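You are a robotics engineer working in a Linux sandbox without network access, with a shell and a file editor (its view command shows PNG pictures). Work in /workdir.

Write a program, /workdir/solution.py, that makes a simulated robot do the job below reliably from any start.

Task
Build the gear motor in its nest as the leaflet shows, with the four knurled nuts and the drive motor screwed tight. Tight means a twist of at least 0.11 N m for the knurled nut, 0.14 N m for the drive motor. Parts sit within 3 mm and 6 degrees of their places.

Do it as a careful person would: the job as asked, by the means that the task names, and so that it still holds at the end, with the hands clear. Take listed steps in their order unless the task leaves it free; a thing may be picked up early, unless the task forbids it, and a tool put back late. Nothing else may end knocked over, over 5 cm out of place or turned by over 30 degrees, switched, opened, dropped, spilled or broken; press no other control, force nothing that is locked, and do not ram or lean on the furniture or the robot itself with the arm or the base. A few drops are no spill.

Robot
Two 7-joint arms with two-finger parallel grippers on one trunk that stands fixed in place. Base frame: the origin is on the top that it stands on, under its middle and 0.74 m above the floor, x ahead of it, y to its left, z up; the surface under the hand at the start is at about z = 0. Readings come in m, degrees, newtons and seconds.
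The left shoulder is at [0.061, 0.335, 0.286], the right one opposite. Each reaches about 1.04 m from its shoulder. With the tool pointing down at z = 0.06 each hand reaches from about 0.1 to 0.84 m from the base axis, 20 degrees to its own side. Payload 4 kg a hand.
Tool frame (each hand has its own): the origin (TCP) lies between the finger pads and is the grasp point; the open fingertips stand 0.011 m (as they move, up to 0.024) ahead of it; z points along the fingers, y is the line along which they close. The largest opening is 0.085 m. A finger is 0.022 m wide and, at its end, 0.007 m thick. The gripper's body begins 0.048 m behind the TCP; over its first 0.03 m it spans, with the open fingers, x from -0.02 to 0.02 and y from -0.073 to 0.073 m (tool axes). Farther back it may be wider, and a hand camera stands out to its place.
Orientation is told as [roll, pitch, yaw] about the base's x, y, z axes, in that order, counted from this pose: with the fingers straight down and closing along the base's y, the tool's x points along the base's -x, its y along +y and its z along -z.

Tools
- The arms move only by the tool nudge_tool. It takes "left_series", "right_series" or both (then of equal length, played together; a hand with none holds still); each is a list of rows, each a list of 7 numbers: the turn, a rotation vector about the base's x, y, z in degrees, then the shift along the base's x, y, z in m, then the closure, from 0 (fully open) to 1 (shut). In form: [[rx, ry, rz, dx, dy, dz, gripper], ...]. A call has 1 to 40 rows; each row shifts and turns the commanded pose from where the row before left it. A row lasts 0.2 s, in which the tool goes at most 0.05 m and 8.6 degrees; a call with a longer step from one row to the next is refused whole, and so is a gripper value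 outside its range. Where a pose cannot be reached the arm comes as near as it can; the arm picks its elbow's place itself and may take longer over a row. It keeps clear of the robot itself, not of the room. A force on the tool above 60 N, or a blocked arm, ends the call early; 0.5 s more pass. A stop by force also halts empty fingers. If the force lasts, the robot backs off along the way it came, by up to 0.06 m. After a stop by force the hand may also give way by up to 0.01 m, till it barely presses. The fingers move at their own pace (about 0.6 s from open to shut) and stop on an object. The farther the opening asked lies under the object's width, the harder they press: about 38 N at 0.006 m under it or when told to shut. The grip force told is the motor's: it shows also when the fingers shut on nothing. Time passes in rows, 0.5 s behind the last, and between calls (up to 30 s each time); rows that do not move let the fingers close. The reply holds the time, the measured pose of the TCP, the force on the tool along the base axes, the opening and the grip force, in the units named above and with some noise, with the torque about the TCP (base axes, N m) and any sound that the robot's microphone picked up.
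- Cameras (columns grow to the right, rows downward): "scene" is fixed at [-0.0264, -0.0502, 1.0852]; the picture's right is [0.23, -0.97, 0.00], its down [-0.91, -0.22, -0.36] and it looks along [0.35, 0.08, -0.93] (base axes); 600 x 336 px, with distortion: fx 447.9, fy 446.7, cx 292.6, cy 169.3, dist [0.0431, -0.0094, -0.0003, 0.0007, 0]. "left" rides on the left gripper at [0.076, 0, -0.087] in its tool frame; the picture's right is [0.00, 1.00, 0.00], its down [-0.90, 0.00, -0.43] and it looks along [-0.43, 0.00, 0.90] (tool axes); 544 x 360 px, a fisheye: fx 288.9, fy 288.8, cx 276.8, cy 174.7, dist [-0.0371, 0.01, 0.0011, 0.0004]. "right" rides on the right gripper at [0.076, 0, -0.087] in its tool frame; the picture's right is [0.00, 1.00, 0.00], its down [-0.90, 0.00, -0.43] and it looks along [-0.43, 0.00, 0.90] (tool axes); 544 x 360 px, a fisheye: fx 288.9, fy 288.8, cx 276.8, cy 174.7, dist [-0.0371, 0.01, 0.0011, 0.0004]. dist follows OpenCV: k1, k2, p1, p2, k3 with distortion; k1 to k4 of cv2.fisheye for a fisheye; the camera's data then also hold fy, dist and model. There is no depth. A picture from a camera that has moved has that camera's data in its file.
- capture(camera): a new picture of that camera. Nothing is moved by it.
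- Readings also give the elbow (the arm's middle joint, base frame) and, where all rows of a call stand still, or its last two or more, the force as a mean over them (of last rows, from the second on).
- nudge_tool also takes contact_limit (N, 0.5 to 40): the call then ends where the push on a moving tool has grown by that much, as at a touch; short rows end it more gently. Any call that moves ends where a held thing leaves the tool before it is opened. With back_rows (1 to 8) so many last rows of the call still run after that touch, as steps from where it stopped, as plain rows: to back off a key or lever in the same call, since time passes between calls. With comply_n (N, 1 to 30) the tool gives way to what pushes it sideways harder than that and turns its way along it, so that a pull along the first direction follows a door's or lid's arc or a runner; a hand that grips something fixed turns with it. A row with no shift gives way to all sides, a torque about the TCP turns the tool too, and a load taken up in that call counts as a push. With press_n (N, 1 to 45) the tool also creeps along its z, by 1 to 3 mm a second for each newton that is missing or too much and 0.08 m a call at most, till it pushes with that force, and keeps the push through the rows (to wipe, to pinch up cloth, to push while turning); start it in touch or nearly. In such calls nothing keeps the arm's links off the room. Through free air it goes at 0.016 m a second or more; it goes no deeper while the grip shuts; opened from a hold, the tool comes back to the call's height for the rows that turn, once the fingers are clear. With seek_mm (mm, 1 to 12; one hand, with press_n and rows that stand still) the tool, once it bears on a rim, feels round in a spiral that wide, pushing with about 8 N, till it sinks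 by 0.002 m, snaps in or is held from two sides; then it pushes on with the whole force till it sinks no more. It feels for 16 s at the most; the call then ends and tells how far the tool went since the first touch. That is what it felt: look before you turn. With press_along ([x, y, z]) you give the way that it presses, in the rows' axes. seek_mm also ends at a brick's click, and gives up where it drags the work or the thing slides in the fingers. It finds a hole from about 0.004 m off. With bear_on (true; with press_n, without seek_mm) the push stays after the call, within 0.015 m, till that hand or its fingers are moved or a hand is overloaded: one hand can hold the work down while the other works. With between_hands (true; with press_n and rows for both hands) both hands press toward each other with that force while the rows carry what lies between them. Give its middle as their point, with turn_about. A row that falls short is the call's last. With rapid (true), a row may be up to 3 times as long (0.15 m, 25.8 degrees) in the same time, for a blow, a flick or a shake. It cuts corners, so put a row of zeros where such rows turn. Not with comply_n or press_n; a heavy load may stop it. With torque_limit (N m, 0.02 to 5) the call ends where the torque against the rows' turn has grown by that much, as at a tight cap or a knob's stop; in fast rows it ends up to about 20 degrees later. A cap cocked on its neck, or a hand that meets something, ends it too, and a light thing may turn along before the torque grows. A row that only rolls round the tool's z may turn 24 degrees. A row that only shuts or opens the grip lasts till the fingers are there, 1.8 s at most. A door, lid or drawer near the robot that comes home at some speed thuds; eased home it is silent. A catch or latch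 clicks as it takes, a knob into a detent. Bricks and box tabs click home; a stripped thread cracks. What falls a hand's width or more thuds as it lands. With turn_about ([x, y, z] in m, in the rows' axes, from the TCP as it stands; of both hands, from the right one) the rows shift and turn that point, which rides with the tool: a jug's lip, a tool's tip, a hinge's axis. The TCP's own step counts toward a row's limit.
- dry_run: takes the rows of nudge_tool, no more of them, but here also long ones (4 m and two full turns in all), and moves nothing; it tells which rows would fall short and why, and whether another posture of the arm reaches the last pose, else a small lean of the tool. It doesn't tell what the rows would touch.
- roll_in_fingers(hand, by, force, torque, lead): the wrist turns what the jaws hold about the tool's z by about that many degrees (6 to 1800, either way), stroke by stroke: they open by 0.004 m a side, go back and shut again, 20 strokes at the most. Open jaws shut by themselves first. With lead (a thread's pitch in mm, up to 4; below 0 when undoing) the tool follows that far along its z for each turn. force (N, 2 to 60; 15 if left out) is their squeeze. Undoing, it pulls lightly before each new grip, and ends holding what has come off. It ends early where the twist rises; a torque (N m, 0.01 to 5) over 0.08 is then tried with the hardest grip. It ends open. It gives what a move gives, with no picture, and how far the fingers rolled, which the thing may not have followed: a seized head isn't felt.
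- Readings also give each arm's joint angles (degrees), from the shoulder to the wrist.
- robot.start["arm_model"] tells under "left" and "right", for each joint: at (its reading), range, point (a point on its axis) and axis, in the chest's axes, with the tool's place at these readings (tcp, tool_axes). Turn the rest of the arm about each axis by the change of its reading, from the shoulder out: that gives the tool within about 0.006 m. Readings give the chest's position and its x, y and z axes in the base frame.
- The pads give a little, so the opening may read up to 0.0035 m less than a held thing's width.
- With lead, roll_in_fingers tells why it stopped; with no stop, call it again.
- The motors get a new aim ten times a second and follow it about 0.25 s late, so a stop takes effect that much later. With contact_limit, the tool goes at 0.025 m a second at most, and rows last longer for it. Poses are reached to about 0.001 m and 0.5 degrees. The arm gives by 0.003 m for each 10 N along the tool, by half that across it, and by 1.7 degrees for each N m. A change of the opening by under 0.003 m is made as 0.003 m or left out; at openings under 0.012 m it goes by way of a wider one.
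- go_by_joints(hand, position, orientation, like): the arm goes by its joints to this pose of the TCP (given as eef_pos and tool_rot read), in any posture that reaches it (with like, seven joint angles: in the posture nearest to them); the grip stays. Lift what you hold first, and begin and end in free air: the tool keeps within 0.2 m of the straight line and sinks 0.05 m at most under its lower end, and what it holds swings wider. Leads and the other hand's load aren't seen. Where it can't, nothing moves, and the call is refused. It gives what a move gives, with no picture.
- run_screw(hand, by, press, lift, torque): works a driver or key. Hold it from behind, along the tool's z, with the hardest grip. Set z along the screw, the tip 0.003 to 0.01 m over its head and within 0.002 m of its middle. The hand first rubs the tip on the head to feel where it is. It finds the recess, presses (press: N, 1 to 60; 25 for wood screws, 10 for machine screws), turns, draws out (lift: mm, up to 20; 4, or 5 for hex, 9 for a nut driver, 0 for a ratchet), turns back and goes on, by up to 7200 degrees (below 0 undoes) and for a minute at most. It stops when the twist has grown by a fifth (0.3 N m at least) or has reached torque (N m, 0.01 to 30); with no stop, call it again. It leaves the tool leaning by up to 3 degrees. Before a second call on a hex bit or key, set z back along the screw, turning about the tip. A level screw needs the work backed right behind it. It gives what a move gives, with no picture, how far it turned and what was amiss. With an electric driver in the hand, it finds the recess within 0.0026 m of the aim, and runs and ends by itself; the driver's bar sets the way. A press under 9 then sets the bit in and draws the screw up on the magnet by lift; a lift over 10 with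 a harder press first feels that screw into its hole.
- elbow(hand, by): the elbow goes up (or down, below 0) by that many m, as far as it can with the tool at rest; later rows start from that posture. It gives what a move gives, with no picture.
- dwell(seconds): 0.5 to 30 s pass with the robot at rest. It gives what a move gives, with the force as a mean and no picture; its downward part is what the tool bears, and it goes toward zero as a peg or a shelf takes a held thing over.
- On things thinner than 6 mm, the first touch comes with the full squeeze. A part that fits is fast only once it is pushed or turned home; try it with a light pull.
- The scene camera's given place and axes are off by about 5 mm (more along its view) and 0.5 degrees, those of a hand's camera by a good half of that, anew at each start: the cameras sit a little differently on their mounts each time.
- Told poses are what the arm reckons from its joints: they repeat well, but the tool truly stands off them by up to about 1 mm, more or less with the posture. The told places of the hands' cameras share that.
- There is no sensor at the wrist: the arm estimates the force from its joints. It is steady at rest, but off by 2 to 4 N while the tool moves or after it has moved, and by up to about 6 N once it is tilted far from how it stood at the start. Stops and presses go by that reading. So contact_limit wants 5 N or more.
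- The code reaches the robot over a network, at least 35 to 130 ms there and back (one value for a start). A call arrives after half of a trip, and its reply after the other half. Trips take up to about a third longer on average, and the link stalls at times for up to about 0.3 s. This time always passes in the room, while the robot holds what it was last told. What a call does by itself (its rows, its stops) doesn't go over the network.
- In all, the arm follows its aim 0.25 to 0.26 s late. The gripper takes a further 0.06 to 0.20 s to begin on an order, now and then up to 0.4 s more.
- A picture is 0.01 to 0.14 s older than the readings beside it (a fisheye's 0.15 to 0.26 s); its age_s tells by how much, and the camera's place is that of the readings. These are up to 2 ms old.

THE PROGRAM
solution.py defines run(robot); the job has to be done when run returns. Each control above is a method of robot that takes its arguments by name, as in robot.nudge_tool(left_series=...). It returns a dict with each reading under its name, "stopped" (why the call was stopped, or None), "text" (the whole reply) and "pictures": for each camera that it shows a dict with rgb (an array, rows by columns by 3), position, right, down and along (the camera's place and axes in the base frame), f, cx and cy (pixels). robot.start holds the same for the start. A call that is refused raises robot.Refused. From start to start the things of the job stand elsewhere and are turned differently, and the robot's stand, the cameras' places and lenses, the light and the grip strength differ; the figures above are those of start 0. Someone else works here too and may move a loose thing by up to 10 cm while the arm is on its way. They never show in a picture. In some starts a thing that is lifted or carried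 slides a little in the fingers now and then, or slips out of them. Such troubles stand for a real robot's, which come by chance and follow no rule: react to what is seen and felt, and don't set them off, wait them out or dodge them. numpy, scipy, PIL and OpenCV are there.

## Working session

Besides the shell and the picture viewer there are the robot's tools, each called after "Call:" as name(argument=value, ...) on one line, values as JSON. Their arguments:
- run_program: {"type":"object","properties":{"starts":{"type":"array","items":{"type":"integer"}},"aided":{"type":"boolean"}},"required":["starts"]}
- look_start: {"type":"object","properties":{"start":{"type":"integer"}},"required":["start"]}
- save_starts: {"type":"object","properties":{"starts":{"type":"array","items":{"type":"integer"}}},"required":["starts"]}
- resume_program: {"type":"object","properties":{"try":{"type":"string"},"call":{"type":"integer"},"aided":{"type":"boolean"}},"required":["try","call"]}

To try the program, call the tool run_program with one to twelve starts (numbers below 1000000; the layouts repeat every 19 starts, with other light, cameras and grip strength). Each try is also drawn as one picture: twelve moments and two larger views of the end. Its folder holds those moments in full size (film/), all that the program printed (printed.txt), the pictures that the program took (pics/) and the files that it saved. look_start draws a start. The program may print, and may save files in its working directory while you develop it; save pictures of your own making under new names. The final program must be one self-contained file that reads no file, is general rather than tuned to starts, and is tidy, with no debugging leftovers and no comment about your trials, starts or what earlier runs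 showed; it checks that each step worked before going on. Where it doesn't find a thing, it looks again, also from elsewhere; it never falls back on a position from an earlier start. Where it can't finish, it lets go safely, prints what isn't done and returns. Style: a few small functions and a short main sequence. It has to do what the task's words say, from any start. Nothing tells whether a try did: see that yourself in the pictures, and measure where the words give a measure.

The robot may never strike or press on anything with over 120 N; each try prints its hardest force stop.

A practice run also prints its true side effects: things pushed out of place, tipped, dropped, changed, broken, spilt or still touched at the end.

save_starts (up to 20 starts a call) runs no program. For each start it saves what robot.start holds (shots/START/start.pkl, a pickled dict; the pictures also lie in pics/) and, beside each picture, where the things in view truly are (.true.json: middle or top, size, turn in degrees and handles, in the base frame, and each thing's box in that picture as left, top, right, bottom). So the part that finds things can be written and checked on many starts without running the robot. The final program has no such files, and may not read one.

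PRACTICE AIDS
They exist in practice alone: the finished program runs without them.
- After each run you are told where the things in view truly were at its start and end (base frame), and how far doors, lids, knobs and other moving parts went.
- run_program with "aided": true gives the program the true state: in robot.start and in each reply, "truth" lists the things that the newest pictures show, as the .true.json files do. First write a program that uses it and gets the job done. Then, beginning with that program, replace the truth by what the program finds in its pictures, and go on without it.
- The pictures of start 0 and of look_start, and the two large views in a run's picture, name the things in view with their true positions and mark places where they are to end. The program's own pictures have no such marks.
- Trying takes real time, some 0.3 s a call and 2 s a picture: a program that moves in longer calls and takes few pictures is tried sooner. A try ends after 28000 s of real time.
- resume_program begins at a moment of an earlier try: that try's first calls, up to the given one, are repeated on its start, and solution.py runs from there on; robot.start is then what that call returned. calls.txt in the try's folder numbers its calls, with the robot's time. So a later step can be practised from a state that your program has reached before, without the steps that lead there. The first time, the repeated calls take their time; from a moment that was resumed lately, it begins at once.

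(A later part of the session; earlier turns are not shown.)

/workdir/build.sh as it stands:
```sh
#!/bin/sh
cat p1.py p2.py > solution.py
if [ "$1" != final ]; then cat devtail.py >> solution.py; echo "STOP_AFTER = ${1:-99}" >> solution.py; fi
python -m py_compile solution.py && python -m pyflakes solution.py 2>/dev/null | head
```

```bash
cd /workdir; sed -n 420,900p p2.py; cat devtail.py
```

```text
        arm.open_to(grip.width - 7)
        self.grip = grip._replace(held=pose((held[0, 3], 0, held[2, 3])) @ pose(-grip.held[:3, 3]) @ grip.held)
        self.bench.take(part, T)
        self.check_grip()
        if part.racked:
            arm.go(*[raised(arm.pose, z) for z in range(5, 65, 5)])

    def holding(self):
        if self.grip and not -3.5 < self.grip.arm.width - self.grip.width < 2:
            self.grip = None
        return self.grip is not None

    def check_grip(self):
        if not self.holding():
            raise Trouble('it is not in the fingers')

    def sits_true(self):
        """Whether the part is seen where the fingers took it."""
        self.check_grip()
        arm, part, held = self.grip[:3]
        view = arm.look()
        x, y = abs(moved(part.outline, held)[:, :2]).T
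        outline = part.outline[(y < 0.4 * part.width) | (x > 16)]
        expected = view.hand @ held
        guess = sharpest(view, outline, [view.hand @ pose((x, 0, z), 0, tilt) @ held
                                         for x in np.arange(-4, 4.1, 0.5) for z in np.arange(-8, 2.1, 1) for tilt in range(-8, 9, 4)])
        fit([view], outline, expected, (2, 1, 0, 2 * part.square, 0))
        fit([view], outline, guess, (2, 2, 2, 2 * part.square, 2, 2))
        return True

    def let_go(self):
        arm = self.grip.arm
        arm.open_to(self.grip.width + 6)
        self.grip = None
        arm.play([(0, 0, 0, 0, 0, 20)] * 3)

    def set_down(self):
        """Stand the part upright on a free place where a hand can take it straight; gives that pose."""
        arm, part, held = self.grip[:3]
        for place in self.bench.free_places(self.nest[:2, 3]):
            if min(norm(place - a.shoulder[:2]) for a in self.arms) < 300 or norm(place) < 200:
                continue
            hands = [pose((*place, part.length), yaw) @ inv(held) for yaw in range(0, 360, 15)]
            hand = max(hands, key=lambda G: min(self.margin(arm, G), 60) - 0.1 * abs(arm.twist(G)))
            if self.margin(arm, hand) > 25 and self.bench.lift(apply(hand, hand_points(OPEN))) < 15:
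                break
        else:
            raise Failure('there is no free place on the bench')
        self.travel(arm, raised(hand, 25))
        self.check_grip()
        arm.lower(hand[2, 3] - 3, 5, 2)
        self.let_go()
        self.bench.searched |= footprint(part, hand @ held, 20)
        return hand @ held

    # ---- putting it in

    def seat(self, arm, part, place):
        frame = self.carrier if part.kind == 'planet' else self.body
        return arm.nest @ frame @ pose((*place, part.seat), 180 * (part.kind == 'carrier'))

    def seating(self, grip, place):
        """The hand's pose with the part home, turned so that the fingers pass between the studs."""
        arm, part = grip.arm, grip.part
        seat, studs = self.seat(arm, part, place), arm.nest @ self.body
        hands = [seat @ pose(yaw=yaw) @ inv(grip.held)
                 for yaw in range(0, 360, {'planet': 5, 'carrier': 120}.get(part.kind, 90))]
        ways = [(min(stud_room(hand, part.width, studs), 8) - 0.005 * abs(arm.twist(hand)), hand)
                for hand in hands if self.margin(arm, hand) > 5]
        room, hand = max(ways, key=lambda way: way[0], default=(0, None))
        return hand if room > 2 else None

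    def insert(self, place):
        """Lower the part to its seat, trying a little to each side where it bears on a rim."""
        arm, part = self.grip[:2]
        hand = self.seating(self.grip, place)
        over = STUD_TOP + 9 + part.length - part.seat
        self.travel(arm, raised(hand, over))
        if not self.sits_true():
            return False
        arm.settle(raised(hand, over), 0.6)
        height = part.entry + 2
        arm.lower(hand[2, 3] + height, 8, 5)
        beyond = 0 if part.kind == 'planet' else 1
        for offset in PECKS:
            arm.settle(pose((*offset, height)) @ hand)
            left = arm.lower(hand[2, 3] + part.proud - beyond, 7) - beyond
            if part.kind == 'bush' and left > 1.3:
                arm.play([np.zeros(6)] * 3, press_n=14, seek_mm=1.5)
                left = arm.pose[2, 3] - hand[2, 3] - part.proud
            self.check_grip()
            if left < 1.3:
                return True
            height = part.proud + left + 2.5
            arm.play([(0, 0, 0, 0, 0, 2.5)])
        arm.rise(hand[2, 3] + over)
        return False

    def press_home(self, arm, part):
        """Push with the shut fingers, harder each time, till the part is home."""
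        seat = self.seat(arm, part, MIDDLE)
        hand = min((seat @ pose((0, 0, tip_length(0)), yaw) for yaw in range(0, 360, 90)), key=lambda G: abs(arm.twist(G)))
        arm.open_to(0)
        self.travel(arm, raised(hand, 60))
        arm.settle(raised(hand, 60), 0.4)
        arm.lower(hand[2, 3] + 14, 10, 5)
        proud = arm.lower(hand[2, 3] - 1) - 1
        for force in (20, 32, 45):
            if 0.8 < proud < part.proud + 2:
                arm.play([np.zeros(6)] * 8, press_n=force)
                proud = arm.pose[2, 3] - hand[2, 3]
        home = abs(proud) < 0.9
        arm.play([(0, 0, 0, 0, 0, 20)] * 5)
        if not home:
            raise Failure(f'the {part.name} does not go home')

    def take_upright(self, arm, part, T):
        hand = arm.above(T[:3, 3] + (0, 0, tip_length(part.width) - part.bite), 0)
        arm.open_to(part.width + 8)
        self.travel(arm, raised(hand, part.bite + 8))
        arm.settle(raised(hand, part.bite + 8))
        arm.lower(hand[2, 3])
        arm.settle(hand)
        arm.open_to(part.width - 7)
        self.grip = Grip(arm, part, inv(hand) @ T, part.width, True)

    def screw(self, arm, part, place):
        """Turn the part in till it is tight, and feel that it has come down to its seat."""
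        top = self.seat(arm, part, place)
        if abs(tilt_of(arm.pose)) > 3:
            self.let_go()
            self.take_upright(arm, part, raised(top, part.proud))
        turned, tight = 0, False
        while not tight and turned < 360 * (part.proud / part.pitch + 3):
            reply = arm.call('roll_in_fingers', hand=arm.side, by=720, lead=part.pitch, torque=part.torque)
            turned += max(reply['fingers rolled'], 90)
            tight = 'torque' in (reply['stopped'] or '')
        self.let_go()
        self.go_to_rest(arm)
        proud = self.touch(arm, arm.above(top[:3, 3], 0)) - top[2, 3] - part.tall
        if not tight or proud > 1:
            raise Failure(f'the {part.name} is not tight')

    def inspect(self, arm, part, place):
        """See that the part is in its place, and learn from it where the next ones go."""
        seat = self.seat(arm, part, place)
        guides = part.kind == 'carrier' or part in (FLANGE, PLATE)
        now = arm.twist(arm.pose)
        twists = (-120, -40, 40, 120)[::1 if now < 0 else -1] if guides else (now,)
        views = [self.look_from(arm, arm.above((*seat[:2, 3], max(seat[2, 3] + 60, 128)), twist)) for twist in twists]
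        seen, quality = fit(views, part.outline, seat, (1, 1, 1 if guides else 0, 2 * part.square, 0))
        relative = inv(arm.nest) @ seen
        if part.kind == 'carrier':
            self.carrier = pose((*relative[:2, 3], 0), pin_yaw(views, seen) - yaw_of(arm.nest))
        elif guides:
            self.body = pose((*relative[:2, 3], 0), yaw_of(relative))

    def put_in(self, part, place):
        """Fetch the part and bring it to its seat; gives the arm that holds it there."""
        T, doubt = None, 0
        for attempt in range(TRIES):
            try:
                if T is None:
                    T = self.bench.find(part, doubt)
                if T is None:
                    raise Trouble('it was not found')
                self.pick(part, T, place)
                if self.grip.direct and self.insert(place):
                    return self.grip.arm
                tilted = abs(tilt_of(self.busy.pose)) > 5
                T = self.set_down()
                if tilted:
                    self.go_to_rest(self.busy)
            except Trouble as trouble:
                print(f'{part.name}: {trouble}; looking again')
                if T is not None:
                    doubt = doubt + 0.2 * (distances(T) < 15)
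                self.stand_back()
                self.survey()
                T = None
        raise Failure(f'the {part.name} could not be put in')

    def add(self, part, place):
        arm = self.put_in(part, place)
        if part.pitch:
            return self.screw(arm, part, place)
        self.let_go()
        if part.kind == 'bush':
            self.press_home(arm, part)
        self.inspect(arm, part, place)

    def stand_back(self):
        """Put down what is held and take the hands clear."""
        if self.holding():
            self.set_down()
        if self.busy:
            self.go_to_rest(self.busy)


def run(robot):
    job, steps = Job(robot), list(LEAFLET)
    try:
        job.prepare()
        while steps:
            job.add(*steps[0])
            print('in place:', steps.pop(0)[0].name)
    except (Failure, Trouble, robot.Refused) as reason:
        print(f'Stopped: {reason}. Not done:', ', '.join(part.name for part, _ in steps))
    job.stand_back()


# ======== development logging
import pickle, time, traceback
np.set_printoptions(suppress=True, precision=2, linewidth=220)
LOG = dict(views=[], fits=[], maps=[], truth=[])
CTX = dict(job=None, stack=[], t0=time.time())
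def _t(): return '%5.0f' % CTX['job'].arms[0].readings['t']
_out = open('log.txt', 'w'); _print = print
def print(*a): _print(*a, file=_out, flush=True); CTX['last'] = a
def say(*a): _print(_t(), *a, file=_out, flush=True)
def show(T): return f'{T[:3,3]} y{yaw_of(T):.1f}' + (f' t{tilt_of(T):.1f}' if abs(tilt_of(T)) > 0.6 else '')
def hook(cls, name, after=None, before=None):
    f = getattr(cls, name)
    def g(self, *a, **k):
        CTX['stack'].append(name)
        try:
            if before: before(self, *a, **k)
            r = f(self, *a, **k)
            if after: after(self, r, *a, **k)
            return r
        finally: CTX['stack'].pop()
    setattr(cls, name, g)
def _look(arm, v):
    v.i = len(LOG['views']); j = CTX['job']
    LOG['views'].append(dict(hand=v.hand, mount=arm.mount, side=arm.side, t=arm.readings['t'], tag=[s for s in CTX['stack'] if s not in ('look', 'look_from')][-1], step=CTX.get('step'),
        cam=dict(f=v.focal[0], fy=v.focal[1], cx=v.centre[0], cy=v.centre[1], dist=v.distortion[::-1][1:]), held=j.grip and j.grip.held, truth=arm.readings.get('truth')))
hook(Arm, 'look', _look)
def _true(job, r):
    g = job.grip; c = (g.arm.pose @ g.held)[:3, 3]
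    for t in g.arm.readings.get('truth') or []:
        if t['name'] == g.part.name and norm(np.array(t['centre'][:2]) * 1000 - c[:2]) < 25:
            say('   TRUE held', (inv(g.arm.pose) @ [*(np.array(t['centre']) * 1000), 1])[:3] - g.held[:3, 3], 'top %.1f' % (t['foot_top_z'][1] * 1000 - c[2] - g.part.tall), 'tilt', t['tilt'])
hook(Job, 'sits_true', _true)
_fit = fit
def fit(views, outline, guess, spread, reaches=(4, 2.5, 1.5, 1.5)):
    T, q = _fit(views, outline, guess, spread, reaches)
    tag = CTX['stack'][-1]
    LOG['fits'].append(dict(tag=tag, views=[v.i for v in views], outline=outline, guess=guess, T=T, q=q, step=CTX.get('step')))
    if tag == 'sits_true': say(f'   held v{views[-1].i} q{q:.2f}', (inv(views[0].hand) @ T)[:3, 3] - CTX['job'].grip.held[:3, 3], 'lean', np.degrees((inv(views[0].hand) @ T)[:2, 2]))
    else: say(f'   fit {tag} v{views[-1].i} q{q:.2f} d', show(inv(guess) @ T), 'z%.1f' % T[2, 3])
    return T, q
_pin_yaw = pin_yaw
def pin_yaw(views, T):
    a = _pin_yaw(views, T); say('   pins', a, [float(_pin_yaw([v], T)) for v in views]); return a
def _init(job, r, robot): CTX['job'] = job
hook(Job, '__init__', _init)
def _add(job, part, place): CTX['step'] = part.name; say('==', part.name, 'real %.0f' % (time.time() - CTX['t0']))
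hook(Job, 'add', None, _add)
hook(Job, 'map', lambda job, r, views: LOG['maps'].append(dict(views=[v.i for v in views], heights=job.bench.heights.astype(np.uint16), mounts=[a.mount for a in job.arms], nests=[a.nest for a in job.arms])))
hook(Job, 'survey', lambda job, r: say('survey', len(job.bench.views)))
hook(Job, 'calibrate', lambda job, r, arm, nest: say('calib', arm.side, r, show(arm.nest), (arm.mount - CAMERA_MOUNT)[:3, 3]))
_solve = solve
def solve(views, place, spread, reaches):
    x, q = _solve(views, place, spread, reaches)
    if len(spread) == 9: say('   solve', x, 'q%.2f' % q)
    return x, q
def _plan(job, r, part, T, place):
    g, h = r; say('  plan', show(T), g.arm.side, 'tw%.0f t%.0f' % (g.arm.twist(h), tilt_of(h)), 'direct' if g.direct else 'RESTAGE', 'room', job.bench.room(part, T)(apply(h, hand_points(g.width + 8))), 'm%.0f' % job.margin(g.arm, h))
hook(Job, 'plan', _plan)
hook(Arm, 'reaches', lambda arm, r, goals: r or say('   dry run short', show(goals[-1])))
hook(Job, 'pick', lambda job, r, *a: say('  picked w%.1f' % job.grip.arm.width, 'f', job.grip.arm.readings[job.grip.arm.side + '_finger_force'], show(job.grip.held)))
def _lower(arm, r, z, force=6, step=2.5):
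    if step < 5 or r > 1.5: say('   lower', CTX['stack'][-2], 'left %.2f' % r, np.array(arm.readings[arm.side + '_ft_force']), arm.pose[:2, 3] - CTX['xy'])
hook(Arm, 'lower', _lower, lambda arm, *a, **k: CTX.update(xy=arm.pose[:2, 3]))
hook(Job, 'set_down', lambda job, r: say('  set down', show(r)))
hook(Job, 'touch', lambda job, r, arm, T, opening=0: say('   touch %.2f' % (r - T[2, 3])))
def _call(arm, r, control, **k):
    if control == 'roll_in_fingers': say('   roll', r['fingers rolled'], r['stopped'], show(inv(arm.nest) @ arm.pose), 'real %.0f' % (time.time() - CTX['t0']))
    elif r.get('stopped') and 'contact_limit' not in k: say('   STOP', CTX['stack'], r['stopped'][:160])
    elif 'press_n' in k: say('   press', k['press_n'], k.get('seek_mm'), show(inv(arm.nest) @ arm.pose), np.array(r[arm.side + '_ft_force']), [l[:200] for l in r['text'].split('\n') if 'first touch' in l])
    if 'out of reach' in r['text']: say('   SHORT', CTX['stack'][-4:], [l[:200] for l in r['text'].split('\n') if 'out of reach' in l])
    for l in r['text'].split('\n'):
        if any(w in l for w in ('heard', 'sound', 'microphone')): say('   SOUND', l[:120])
hook(Arm, 'call', _call)
for _n in ('sight', 'inspect', 'insert', 'press_home', 'screw', 'take_upright'): hook(Job, _n)
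_run = run
def run(robot):
    global LEAFLET
    LEAFLET = LEAFLET[:STOP_AFTER]
    try: _run(robot)
    finally:
        pickle.dump(LOG, open('log.pkl', 'wb')); say('end real %.0f' % (time.time() - CTX['t0'])); _print(*[str(x)[:90] for x in CTX.get('last', ())])
```

```bash
cd /workdir; ./build.sh; tail -2 solution.py
```

```text
        pickle.dump(LOG, open('log.pkl', 'wb')); say('end real %.0f' % (time.time() - CTX['t0'])); _print(*[str(x)[:90] for x in CTX.get('last', ())])
STOP_AFTER = 99
```

Call:
run_program(starts=[0,1,2,3,4,5,6,7,8,9,10,11], aided=true)

```text
start 0: the program ran to its end; ended at 1916 s after 781 calls; force stops 0; side effects: none; picture: runs/023_start0/film.png
truly, at the start (base frame, m): output flange middle [0.24, 0.224, 0.036], turned -173.0 degrees; bronze bush middle [0.384, 0.192, 0.009], turned 31.0 degrees; output carrier middle [0.249, 0.065, 0.027], turned -43.0 degrees; black carrier middle [0.4, -0.215, 0.049], turned -92.0 degrees; brass planet gear middle [0.378, 0.245, 0.005], turned 144.0 degrees; brass planet gear middle [0.32, -0.141, 0.005], turned 169.0 degrees; brass planet gear middle [0.25, 0.136, 0.005], turned -12.0 degrees; white planet gear middle [0.38, 0.078, 0.005], turned -46.0 degrees; white planet gear middle [0.353, -0.272, 0.005], turned 84.0 degrees; white planet gear middle [0.188, -0.28, 0.005], turned -100.0 degrees; grey ring gear middle [0.305, 0.426, 0.012], turned -25.0 degrees; black ring gear middle [0.247, -0.348, 0.008], turned -36.0 degrees; motor plate middle [0.505, -0.27, 0.006], turned -43.0 degrees; knurled nut middle [0.36, -0.456, 0.007], turned -91.0 degrees; knurled nut middle [0.415, -0.09, 0.007], turned -4.0 degrees; knurled nut middle [0.182, -0.158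, 0.007], turned -150.0 degrees
truly, at the end (base frame, m): output flange middle [0.34, 0.0, 0.068], turned -89.0 degrees; grey ring gear middle [0.34, 0.0, 0.06], turned -89.0 degrees; black ring gear middle [0.34, 0.001, 0.079], turned -89.0 degrees; motor plate middle [0.34, 0.0, 0.092], turned 1.0 degrees; knurled nut middle [0.361, 0.023, 0.103], turned 11.0 degrees; knurled nut middle [0.363, -0.021, 0.103], turned -38.0 degrees; knurled nut middle [0.319, -0.023, 0.103], turned -98.0 degrees; knurled nut middle [0.317, 0.021, 0.103], turned -37.0 degrees; drive motor middle [0.34, 0.0, 0.108], turned 2.0 degrees
in place: drive motor

start 1: the program ran to its end; ended at 2029 s after 869 calls; force stops 0; side effects: none; picture: runs/023_start1/film.png
truly, at the start (base frame, m): output flange middle [0.127, 0.228, 0.036], turned 48.0 degrees; bronze bush middle [0.436, 0.238, 0.009], turned 100.0 degrees; output carrier middle [0.268, -0.117, 0.027], turned -65.0 degrees; black carrier middle [0.4, -0.015, 0.049], turned -92.0 degrees; brass planet gear middle [0.176, 0.297, 0.005], turned -60.0 degrees; brass planet gear middle [0.106, 0.428, 0.005], turned -172.0 degrees; brass planet gear middle [0.219, 0.152, 0.005], turned 30.0 degrees; white planet gear middle [0.274, 0.15, 0.005], turned 45.0 degrees; white planet gear middle [0.4, -0.156, 0.005], turned 89.0 degrees; white planet gear middle [0.313, 0.004, 0.005], turned -141.0 degrees; grey ring gear middle [0.396, 0.316, 0.012], turned 25.0 degrees; black ring gear middle [0.51, -0.055, 0.008], turned -123.0 degrees; motor plate middle [0.028, -0.15, 0.006], turned 8.0 degrees; knurled nut middle [0.255, 0.227, 0.007], turned 68.0 degrees; knurled nut middle [0.451, 0.168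, 0.007], turned -119.0 degrees; knurled nut middle [0.331, -0.074, 0.007], turned -63.0 degrees
truly, at the end (base frame, m): output flange middle [0.34, 0.2, 0.068], turned -89.0 degrees; black carrier middle [0.34, 0.2, 0.073], turned -81.0 degrees; white planet gear middle [0.327, 0.198, 0.081], turned 99.0 degrees; grey ring gear middle [0.341, 0.2, 0.06], turned 1.0 degrees; black ring gear middle [0.34, 0.2, 0.079], turned -88.0 degrees; motor plate middle [0.34, 0.199, 0.092], turned 2.0 degrees; knurled nut middle [0.363, 0.179, 0.103], turned -47.0 degrees; knurled nut middle [0.317, 0.221, 0.103], turned -114.0 degrees; knurled nut middle [0.361, 0.223, 0.103], turned 80.0 degrees; knurled nut middle [0.319, 0.177, 0.103], turned 143.0 degrees; drive motor middle [0.34, 0.199, 0.108], turned 18.0 degrees
in place: drive motor

start 2: the program ran to its end; ended at 305 s after 176 calls; force stops 0; side effects: none; picture: runs/023_start2/film.png
truly, at the start (base frame, m): output flange middle [0.443, 0.362, 0.036], turned -162.0 degrees; bronze bush middle [0.231, 0.4, 0.009], turned 116.0 degrees; output carrier middle [0.115, -0.157, 0.027], turned -15.0 degrees; black carrier middle [0.4, -0.115, 0.049], turned -92.0 degrees; brass planet gear middle [0.165, 0.162, 0.005], turned 28.0 degrees; brass planet gear middle [0.231, 0.103, 0.005], turned -94.0 degrees; brass planet gear middle [0.377, 0.379, 0.005], turned -59.0 degrees; white planet gear middle [0.223, 0.283, 0.005], turned 49.0 degrees; white planet gear middle [0.505, 0.062, 0.005], turned -41.0 degrees; white planet gear middle [0.217, -0.243, 0.005], turned 85.0 degrees; grey ring gear middle [0.466, 0.176, 0.012], turned -58.0 degrees; black ring gear middle [0.254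, -0.116, 0.008], turned -170.0 degrees; motor plate middle [0.487, -0.123, 0.006], turned 86.0 degrees; knurled nut middle [0.361, -0.25, 0.007], turned 151.0 degrees; knurled nut middle [0.36, 0.004, 0.007], turned 50.0 degrees; knurled nut middle [0.279, -0.209, 0.007], turned -80.0 degrees
truly, at the end (base frame, m): output flange middle [0.34, 0.1, 0.068], turned -180.0 degrees; bronze bush middle [0.231, 0.4, 0.009], turned 116.0 degrees; output carrier middle [0.115, -0.157, 0.027], turned -15.0 degrees; black carrier middle [0.4, -0.115, 0.049], turned -92.0 degrees; brass planet gear middle [0.165, 0.162, 0.005], turned 28.0 degrees; brass planet gear middle [0.231, 0.103, 0.005], turned -94.0 degrees; brass planet gear middle [0.377, 0.379, 0.005], turned -59.0 degrees; white planet gear middle [0.223, 0.283, 0.005], turned 49.0 degrees; white planet gear middle [0.505, 0.062, 0.005], turned -41.0 degrees; white planet gear middle [0.217, -0.243, 0.005], turned 85.0 degrees; grey ring gear middle [0.466, 0.176, 0.012], turned -58.0 degrees; black ring gear middle [0.254, -0.116, 0.008], turned -170.0 degrees; motor plate middle [0.487, -0.123, 0.006], turned 86.0 degrees; knurled nut middle [0.361, -0.25, 0.007], turned 151.0 degrees; knurled nut middle [0.36, 0.004, 0.007], turned 50.0 degrees; knurled nut middle [0.279, -0.209, 0.007], turned -80.0 degrees
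Stopped: it found no way there; nothing moved. Not done: bronze bush, output carrier, brass planet gear, brass planet gear, brass planet gear, grey

start 3: the program ran to its end; ended at 1347 s after 888 calls; force stops 0; side effects: none; picture: runs/023_start3/film.png
truly, at the start (base frame, m): output flange middle [0.117, 0.23, 0.036], turned 84.0 degrees; bronze bush middle [0.518, 0.223, 0.009], turned -24.0 degrees; output carrier middle [0.236, 0.115, 0.027], turned -115.0 degrees; black carrier middle [0.4, -0.015, 0.049], turned -92.0 degrees; brass planet gear middle [0.186, 0.191, 0.005], turned 132.0 degrees; brass planet gear middle [0.281, 0.25, 0.005], turned 156.0 degrees; brass planet gear middle [0.202, 0.443, 0.005], turned 34.0 degrees; white planet gear middle [0.148, 0.022, 0.005], turned -85.0 degrees; white planet gear middle [0.348, 0.089, 0.005], turned -169.0 degrees; white planet gear middle [0.31, -0.008, 0.005], turned 66.0 degrees; grey ring gear middle [0.455, 0.32, 0.012], turned -86.0 degrees; black ring gear middle [0.274, -0.249, 0.008], turned 96.0 degrees; motor plate middle [0.356, -0.172, 0.006], turned -161.0 degrees; knurled nut middle [0.493, -0.186, 0.007], turned 164.0 degrees; knurled nut middle [0.068, -0.086, 0.007], turned -18.0 degrees; knurled nut middle [0.186, 0.1, 0.007], turned -80.0 degrees
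truly, at the end (base frame, m): output flange middle [0.341, 0.2, 0.068], turned -180.0 degrees; output carrier middle [0.341, 0.2, 0.043], turned 30.0 degrees; black carrier middle [0.4, -0.015, 0.049], turned -92.0 degrees; brass planet gear middle [0.347, 0.211, 0.065], turned -144.0 degrees; brass planet gear middle [0.281, 0.25, 0.005], turned 156.0 degrees; brass planet gear middle [0.328, 0.2, 0.065], turned -40.0 degrees; white planet gear middle [0.148, 0.022, 0.005], turned -85.0 degrees; white planet gear middle [0.348, 0.089, 0.005], turned -169.0 degrees; white planet gear middle [0.31, -0.008, 0.005], turned 66.0 degrees; grey ring gear middle [0.455, 0.32, 0.012], turned -86.0 degrees; black ring gear middle [0.274, -0.249, 0.008], turned 96.0 degrees; motor plate middle [0.356, -0.172, 0.006], turned -161.0 degrees; knurled nut middle [0.493, -0.186, 0.007], turned 164.0 degrees; knurled nut middle [0.068, -0.086, 0.007], turned -18.0 degrees; knurled nut middle [0.186, 0.1, 0.007], turned -80.0 degrees; knurled nut middle [0.167, -0.031, 0.007], turned 136.0 degrees
Stopped: the brass planet gear could not be put in. Not done: brass planet gear, grey ring gear, black carrier, white planet gear, white planet gear, wh

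start 4: the program ran to its end; ended at 2187 s after 922 calls; force stops 0; side effects: none; picture: runs/023_start4/film.png
truly, at the start (base frame, m): output flange middle [0.359, 0.307, 0.036], turned -69.0 degrees; bronze bush middle [0.209, 0.176, 0.009], turned -21.0 degrees; output carrier middle [0.243, -0.257, 0.027], turned 23.0 degrees; black carrier middle [0.4, -0.215, 0.049], turned -92.0 degrees; brass planet gear middle [0.256, 0.018, 0.005], turned -43.0 degrees; brass planet gear middle [0.068, 0.25, 0.005], turned -158.0 degrees; brass planet gear middle [0.215, 0.405, 0.005], turned 118.0 degrees; white planet gear middle [0.228, -0.32, 0.005], turned 137.0 degrees; white planet gear middle [0.447, -0.262, 0.005], turned 66.0 degrees; white planet gear middle [0.352, -0.149, 0.005], turned -154.0 degrees; grey ring gear middle [0.357, 0.156, 0.012], turned -15.0 degrees; black ring gear middle [0.285, -0.102, 0.008], turned -79.0 degrees; motor plate middle [0.435, 0.002, 0.006], turned -107.0 degrees; knurled nut middle [0.131, -0.286, 0.007], turned -66.0 degrees; knurled nut middle [0.308, -0.289, 0.007], turned 72.0 degrees; knurled nut middle [0.54, -0.171, 0.007], turned 22.0 degrees
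truly, at the end (base frame, m): output flange middle [0.34, 0.0, 0.068], turned -179.0 degrees; grey ring gear middle [0.34, 0.0, 0.06], turned 1.0 degrees; black ring gear middle [0.34, 0.0, 0.079], turned -89.0 degrees; motor plate middle [0.34, 0.0, 0.092], turned -179.0 degrees; knurled nut middle [0.317, 0.021, 0.103], turned -57.0 degrees; knurled nut middle [0.361, 0.022, 0.103], turned 43.0 degrees; knurled nut middle [0.362, -0.022, 0.103], turned 166.0 degrees; knurled nut middle [0.318, -0.023, 0.103], turned 13.0 degrees; drive motor middle [0.34, 0.0, 0.108], turned -12.0 degrees
in place: drive motor

start 5: the program ran to its end; ended at 1225 s after 788 calls; force stops 0; side effects: none; picture: runs/023_start5/film.png
truly, at the start (base frame, m): output flange middle [0.314, 0.298, 0.036], turned 86.0 degrees; bronze bush middle [0.326, 0.113, 0.009], turned 101.0 degrees; output carrier middle [0.209, -0.005, 0.027], turned 30.0 degrees; black carrier middle [0.4, -0.215, 0.049], turned -92.0 degrees; brass planet gear middle [0.433, 0.135, 0.005], turned 36.0 degrees; brass planet gear middle [0.345, 0.073, 0.005], turned 144.0 degrees; brass planet gear middle [0.193, 0.377, 0.005], turned -79.0 degrees; white planet gear middle [0.373, -0.071, 0.005], turned -3.0 degrees; white planet gear middle [0.213, -0.175, 0.005], turned 69.0 degrees; white planet gear middle [0.258, -0.079, 0.005], turned -136.0 degrees; grey ring gear middle [0.087, 0.154, 0.012], turned 134.0 degrees; black ring gear middle [0.206, -0.265, 0.008], turned -35.0 degrees; motor plate middle [0.125, -0.012, 0.006], turned -173.0 degrees; knurled nut middle [0.454, -0.335, 0.007], turned 90.0 degrees; knurled nut middle [0.362, -0.311, 0.007], turned 106.0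 degrees; knurled nut middle [0.326, -0.186, 0.007], turned -140.0 degrees
truly, at the end (base frame, m): output flange middle [0.339, 0.0, 0.068], turned 90.0 degrees; output carrier middle [0.34, 0.0, 0.043], turned 151.0 degrees; black carrier middle [0.4, -0.215, 0.049], turned -92.0 degrees; brass planet gear middle [0.327, 0.001, 0.065], turned -11.0 degrees; brass planet gear middle [0.345, 0.073, 0.005], turned 144.0 degrees; brass planet gear middle [0.346, 0.012, 0.065], turned -113.0 degrees; white planet gear middle [0.373, -0.071, 0.005], turned -3.0 degrees; white planet gear middle [0.213, -0.175, 0.005], turned 69.0 degrees; white planet gear middle [0.258, -0.079, 0.005], turned -136.0 degrees; grey ring gear middle [0.087, 0.154, 0.012], turned 134.0 degrees; black ring gear middle [0.206, -0.265, 0.008], turned -35.0 degrees; motor plate middle [0.125, -0.012, 0.006], turned -173.0 degrees; knurled nut middle [0.454, -0.335, 0.007], turned 90.0 degrees; knurled nut middle [0.362, -0.311, 0.007], turned 106.0 degrees; knurled nut middle [0.326, -0.186, 0.007], turned -140.0 degrees; knurled nut middle [0.051, -0.204, 0.007], turned -89.0 degrees
Stopped: the brass planet gear could not be put in. Not done: brass planet gear, grey ring gear, black carrier, white planet gear, white planet gear, wh

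start 6: the program ran to its end; ended at 2132 s after 877 calls; force stops 0; side effects: none; picture: runs/023_start6/film.png
truly, at the start (base frame, m): output flange middle [0.156, 0.299, 0.036], turned 94.0 degrees; bronze bush middle [0.201, 0.412, 0.009], turned 66.0 degrees; output carrier middle [0.164, -0.08, 0.027], turned 60.0 degrees; black carrier middle [0.35, -0.165, 0.049], turned -92.0 degrees; brass planet gear middle [0.406, 0.224, 0.005], turned -38.0 degrees; brass planet gear middle [0.381, 0.098, 0.005], turned 49.0 degrees; brass planet gear middle [0.012, 0.075, 0.005], turned 5.0 degrees; white planet gear middle [0.233, -0.339, 0.005], turned -39.0 degrees; white planet gear middle [0.399, 0.161, 0.005], turned 33.0 degrees; white planet gear middle [0.435, -0.285, 0.005], turned -39.0 degrees; grey ring gear middle [0.248, 0.151, 0.012], turned -84.0 degrees; black ring gear middle [0.166, -0.436, 0.008], turned 32.0 degrees; motor plate middle [0.129, 0.058, 0.006], turned 78.0 degrees; knurled nut middle [0.442, -0.183, 0.007], turned 22.0 degrees; knurled nut middle [0.426, -0.112, 0.007], turned -110.0 degrees; knurled nut middle [0.245, -0.229, 0.007], turned 128.0 degrees
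truly, at the end (base frame, m): output flange middle [0.29, 0.05, 0.068], turned 91.0 degrees; black carrier middle [0.291, 0.051, 0.073], turned -91.0 degrees; white planet gear middle [0.297, 0.062, 0.081], turned 2.0 degrees; white planet gear middle [0.278, 0.051, 0.081], turned 53.0 degrees; grey ring gear middle [0.29, 0.05, 0.06], turned -89.0 degrees; black ring gear middle [0.29, 0.051, 0.079], turned -179.0 degrees; motor plate middle [0.29, 0.05, 0.092], turned -178.0 degrees; knurled nut middle [0.267, 0.072, 0.103], turned -44.0 degrees; knurled nut middle [0.311, 0.072, 0.103], turned -168.0 degrees; knurled nut middle [0.312, 0.028, 0.103], turned 130.0 degrees; knurled nut middle [0.268, 0.028, 0.103], turned -138.0 degrees; drive motor middle [0.29, 0.05, 0.108], turned 1.0 degrees
in place: drive motor

start 7: the program ran to its end; ended at 1614 s after 1392 calls; force stops 0; side effects: none; picture: runs/023_start7/film.png
truly, at the start (base frame, m): output flange middle [0.301, 0.429, 0.036], turned -61.0 degrees; bronze bush middle [0.254, 0.241, 0.009], turned -171.0 degrees; output carrier middle [0.23, 0.078, 0.027], turned -12.0 degrees; black carrier middle [0.4, -0.115, 0.049], turned -92.0 degrees; brass planet gear middle [0.31, 0.173, 0.005], turned 73.0 degrees; brass planet gear middle [0.203, 0.232, 0.005], turned -81.0 degrees; brass planet gear middle [0.398, 0.193, 0.005], turned 47.0 degrees; white planet gear middle [0.056, -0.224, 0.005], turned -78.0 degrees; white planet gear middle [0.245, -0.426, 0.005], turned -102.0 degrees; white planet gear middle [0.47, -0.047, 0.005], turned -160.0 degrees; grey ring gear middle [0.25, 0.303, 0.012], turned -78.0 degrees; black ring gear middle [0.303, -0.061,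 0.008], turned -28.0 degrees; motor plate middle [0.147, 0.066, 0.006], turned -83.0 degrees; knurled nut middle [0.49, -0.279, 0.007], turned -43.0 degrees; knurled nut middle [0.271, -0.196, 0.007], turned -159.0 degrees; knurled nut middle [0.258, -0.249, 0.007], turned -37.0 degrees
truly, at the end (base frame, m): output flange middle [0.341, 0.102, 0.07], turned 0.0 degrees; bronze bush middle [0.341, 0.1, 0.048], turned -161.0 degrees; output carrier middle [0.341, 0.1, 0.045], turned -25.0 degrees; black carrier middle [0.4, -0.115, 0.049], turned -92.0 degrees; brass planet gear middle [0.361, 0.281, 0.005], turned 45.0 degrees; brass planet gear middle [0.354, 0.104, 0.067], turned -156.0 degrees; brass planet gear middle [0.332, 0.103, 0.068], turned 90.0 degrees; white planet gear middle [0.056, -0.224, 0.005], turned -78.0 degrees; white planet gear middle [0.245, -0.426, 0.005], turned -102.0 degrees; white planet gear middle [0.47, -0.047, 0.005], turned -160.0 degrees; grey ring gear middle [0.25, 0.303, 0.012], turned -78.0 degrees; black ring gear middle [0.303, -0.061, 0.008], turned -28.0 degrees; motor plate middle [0.147, 0.066, 0.006], turned -83.0 degrees; knurled nut middle [0.49, -0.279, 0.007], turned -43.0 degrees; knurled nut middle [0.271, -0.196, 0.007], turned -159.0 degrees; knurled nut middle [0.258, -0.249, 0.007], turned -37.0 degrees
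Stopped: the brass planet gear could not be put in. Not done: brass planet gear, grey ring gear, black carrier, white planet gear, white planet gear, wh

start 8: the program crashed; ended at 380 s after 252 calls; force stops 0; side effects: gm output is still touched; picture: runs/023_start8/film.png
truly, at the start (base frame, m): output flange middle [0.183, -0.248, 0.036], turned 105.0 degrees; bronze bush middle [0.409, -0.252, 0.009], turned 178.0 degrees; output carrier middle [0.768, -0.018, 0.027], turned -175.0 degrees; black carrier middle [0.665, 0.05, 0.049], turned -2.0 degrees; brass planet gear middle [0.356, -0.014, 0.005], turned 47.0 degrees; brass planet gear middle [0.299, 0.008, 0.005], turned -112.0 degrees; brass planet gear middle [0.345, -0.08, 0.005], turned 24.0 degrees; white planet gear middle [0.751, -0.082, 0.005], turned -106.0 degrees; white planet gear middle [0.546, 0.104, 0.005], turned -70.0 degrees; white planet gear middle [0.885, -0.124, 0.005], turned 146.0 degrees; grey ring gear middle [0.393, -0.137, 0.012], turned 9.0 degrees; black ring gear middle [0.509, -0.096, 0.008], turned 177.0 degrees; motor plate middle [0.671, -0.097, 0.006], turned -8.0 degrees; knurled nut middle [0.867, -0.217, 0.007], turned 39.0 degrees; knurled nut middle [0.651, 0.11, 0.007], turned -49.0 degrees; knurled nut middle [0.652, -0.199, 0.007], turned 83.0 degrees
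truly, at the end (base frame, m): output flange middle [0.45, -0.01, 0.068], turned 90.0 degrees; bronze bush middle [0.451, -0.009, 0.045], turned 164.0 degrees; output carrier middle [0.761, -0.018, 0.288], turned -175.0 degrees; black carrier middle [0.665, 0.05, 0.049], turned -2.0 degrees; brass planet gear middle [0.356, -0.014, 0.005], turned 47.0 degrees; brass planet gear middle [0.299, 0.008, 0.005], turned -112.0 degrees; brass planet gear middle [0.345, -0.08, 0.005], turned 24.0 degrees; white planet gear middle [0.751, -0.082, 0.005], turned -106.0 degrees; white planet gear middle [0.546, 0.104, 0.005], turned -70.0 degrees; white planet gear middle [0.885, -0.124, 0.005], turned 146.0 degrees; grey ring gear middle [0.393, -0.137, 0.012], turned 9.0 degrees; black ring gear middle [0.509, -0.096, 0.008], turned 177.0 degrees; motor plate middle [0.671, -0.097, 0.006], turned -8.0 degrees; knurled nut middle [0.867, -0.217, 0.007], turned 39.0 degrees; knurled nut middle [0.651, 0.11, 0.007], turned -49.0 degrees; knurled nut middle [0.652, -0.199, 0.007], turned 83.0 degrees
Stopped: the right hand did not get where it was sent. Not done: output carrier, brass planet gear, brass planet gear, brass planet gear, grey ring gear, b
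Traceback (most recent call last):
  File "solution.py", line 1140, in run
    try: _run(robot)
         ~~~~^^^^^^^
  File "solution.py", line 1059, in run
    job.stand_back()
    ~~~~~~~~~~~~~~^^
  File "solution.py", line 1045, in stand_back
    self.set_down()
    ~~~~~~~~~~~~~^^
  File "solution.py", line 1078, in g
    r = f(self, *a, **k)
  File "solution.py", line 899, in set_down
    self.travel(arm, raised(hand, 25))
    ~~~~~~~~~~~^^^^^^^^^^^^^^^^^^^^^^^
  File "solution.py", line 686, in travel
    arm.go(*self.route(arm, goal), goal)
    ~~~~~~^^^^^^^^^^^^^^^^^^^^^^^^^^^^^^
  File "solution.py", line 558, in go
    raise Trouble(f'the {self.side} hand did not get where it was sent')
<run_path>.Trouble: the right hand did not get where it was sent

start 9: the program ran to its end; ended at 2382 s after 1157 calls; force stops 0; side effects: none; picture: runs/023_start9/film.png
truly, at the start (base frame, m): output flange middle [0.361, 0.378, 0.036], turned -66.0 degrees; bronze bush middle [0.268, 0.415, 0.009], turned 78.0 degrees; output carrier middle [0.248, -0.305, 0.027], turned 3.0 degrees; black carrier middle [0.4, -0.115, 0.049], turned -92.0 degrees; brass planet gear middle [0.514, 0.295, 0.005], turned 116.0 degrees; brass planet gear middle [0.22, 0.232, 0.005], turned 53.0 degrees; brass planet gear middle [0.207, 0.342, 0.005], turned -74.0 degrees; white planet gear middle [0.373, -0.359, 0.005], turned -103.0 degrees; white planet gear middle [0.215, 0.132, 0.005], turned 125.0 degrees; white planet gear middle [0.526, 0.029, 0.005], turned 44.0 degrees; grey ring gear middle [0.489, 0.168, 0.012], turned 103.0 degrees; black ring gear middle [0.382, 0.239, 0.008], turned 37.0 degrees; motor plate middle [0.435, 0.054, 0.006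], turned -119.0 degrees; knurled nut middle [0.185, -0.101, 0.007], turned -125.0 degrees; knurled nut middle [0.458, -0.228, 0.007], turned -109.0 degrees; knurled nut middle [0.332, -0.113, 0.007], turned -34.0 degrees
truly, at the end (base frame, m): output flange middle [0.34, 0.1, 0.068], turned -89.0 degrees; black carrier middle [0.34, 0.099, 0.073], turned -90.0 degrees; white planet gear middle [0.327, 0.099, 0.081], turned -34.0 degrees; grey ring gear middle [0.34, 0.1, 0.06], turned 91.0 degrees; black ring gear middle [0.34, 0.1, 0.079], turned 91.0 degrees; motor plate middle [0.34, 0.1, 0.092], turned 2.0 degrees; knurled nut middle [0.317, 0.122, 0.103], turned 13.0 degrees; knurled nut middle [0.318, 0.078, 0.103], turned -125.0 degrees; knurled nut middle [0.361, 0.122, 0.103], turned 34.0 degrees; knurled nut middle [0.362, 0.078, 0.103], turned 59.0 degrees; drive motor middle [0.34, 0.1, 0.108], turned 80.0 degrees
in place: drive motor

start 10: the program ran to its end; ended at 939 s after 584 calls; force stops 0; side effects: none; picture: runs/023_start10/film.png
truly, at the start (base frame, m): output flange middle [0.351, 0.262, 0.036], turned 103.0 degrees; bronze bush middle [0.16, 0.074, 0.009], turned 158.0 degrees; output carrier middle [0.38, -0.045, 0.035], turned -79.0 degrees; black carrier middle [0.4, -0.215, 0.049], turned -92.0 degrees; brass planet gear middle [0.084, 0.213, 0.005], turned 80.0 degrees; brass planet gear middle [0.567, 0.232, 0.005], turned -106.0 degrees; brass planet gear middle [0.233, 0.307, 0.005], turned -118.0 degrees; white planet gear middle [0.267, -0.202, 0.005], turned -10.0 degrees; white planet gear middle [0.368, -0.465, 0.005], turned -22.0 degrees; white planet gear middle [0.301, -0.151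, 0.005], turned -37.0 degrees; grey ring gear middle [0.343, 0.169, 0.012], turned 9.0 degrees; black ring gear middle [0.268, -0.405, 0.008], turned -98.0 degrees; motor plate middle [0.215, -0.126, 0.006], turned -143.0 degrees; knurled nut middle [0.356, -0.251, 0.007], turned 119.0 degrees; knurled nut middle [0.251, -0.241, 0.007], turned 151.0 degrees; knurled nut middle [0.196, -0.34, 0.007], turned 45.0 degrees
truly, at the end (base frame, m): output flange middle [0.34, 0.0, 0.068], turned 0.0 degrees; bronze bush middle [0.341, -0.001, 0.045], turned 94.0 degrees; output carrier middle [0.407, 0.174, 0.013], turned 103.0 degrees; black carrier middle [0.4, -0.215, 0.049], turned -92.0 degrees; brass planet gear middle [0.084, 0.213, 0.005], turned 80.0 degrees; brass planet gear middle [0.567, 0.232, 0.005], turned -106.0 degrees; brass planet gear middle [0.233, 0.307, 0.005], turned -118.0 degrees; white planet gear middle [0.267, -0.202, 0.005], turned -10.0 degrees; white planet gear middle [0.368, -0.465, 0.005], turned -22.0 degrees; white planet gear middle [0.301, -0.151, 0.005], turned -37.0 degrees; grey ring gear middle [0.343, 0.169, 0.012], turned 9.0 degrees; black ring gear middle [0.268, -0.405, 0.008], turned -98.0 degrees; motor plate middle [0.215, -0.126, 0.006], turned -143.0 degrees; knurled nut middle [0.356, -0.251, 0.007], turned 119.0 degrees; knurled nut middle [0.251, -0.241, 0.007], turned 151.0 degrees; knurled nut middle [0.196, -0.34, 0.007], turned 45.0 degrees
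Stopped: the output carrier could not be put in. Not done: output carrier, brass planet gear, brass planet gear, brass planet gear, grey ring gear, b

start 11: the program ran to its end; ended at 2014 s after 818 calls; force stops 0; side effects: none; picture: runs/023_start11/film.png
truly, at the start (base frame, m): output flange middle [0.136, -0.077, 0.036], turned -131.0 degrees; bronze bush middle [0.35, 0.203, 0.009], turned -95.0 degrees; output carrier middle [0.284, -0.327, 0.027], turned -25.0 degrees; black carrier middle [0.4, -0.165, 0.049], turned -92.0 degrees; brass planet gear middle [0.278, 0.278, 0.005], turned 14.0 degrees; brass planet gear middle [0.363, 0.38, 0.005], turned -135.0 degrees; brass planet gear middle [0.459, 0.3, 0.005], turned -37.0 degrees; white planet gear middle [0.19, 0.076, 0.005], turned 79.0 degrees; white planet gear middle [0.527, -0.151, 0.005], turned -16.0 degrees; white planet gear middle [0.201, -0.246, 0.005], turned 16.0 degrees; grey ring gear middle [0.156, 0.209, 0.012], turned -72.0 degrees; black ring gear middle [0.465, -0.041, 0.008], turned 101.0 degrees; motor plate middle [0.491, -0.318, 0.006], turned 167.0 degrees; knurled nut middle [0.331, -0.047, 0.007], turned 163.0 degrees; knurled nut middle [0.339, -0.242, 0.007], turned 111.0 degrees; knurled nut middle [0.103, -0.207, 0.007], turned -60.0 degrees
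truly, at the end (base frame, m): output flange middle [0.34, 0.05, 0.068], turned -89.0 degrees; grey ring gear middle [0.34, 0.05, 0.06], turned 92.0 degrees; black ring gear middle [0.34, 0.051, 0.079], turned -88.0 degrees; motor plate middle [0.34, 0.05, 0.092], turned -88.0 degrees; knurled nut middle [0.361, 0.073, 0.103], turned -158.0 degrees; knurled nut middle [0.319, 0.027, 0.103], turned -174.0 degrees; knurled nut middle [0.317, 0.071, 0.103], turned -145.0 degrees; knurled nut middle [0.363, 0.029, 0.103], turned 102.0 degrees; drive motor middle [0.34, 0.05, 0.108], turned 1.0 degrees
in place: drive motor
```

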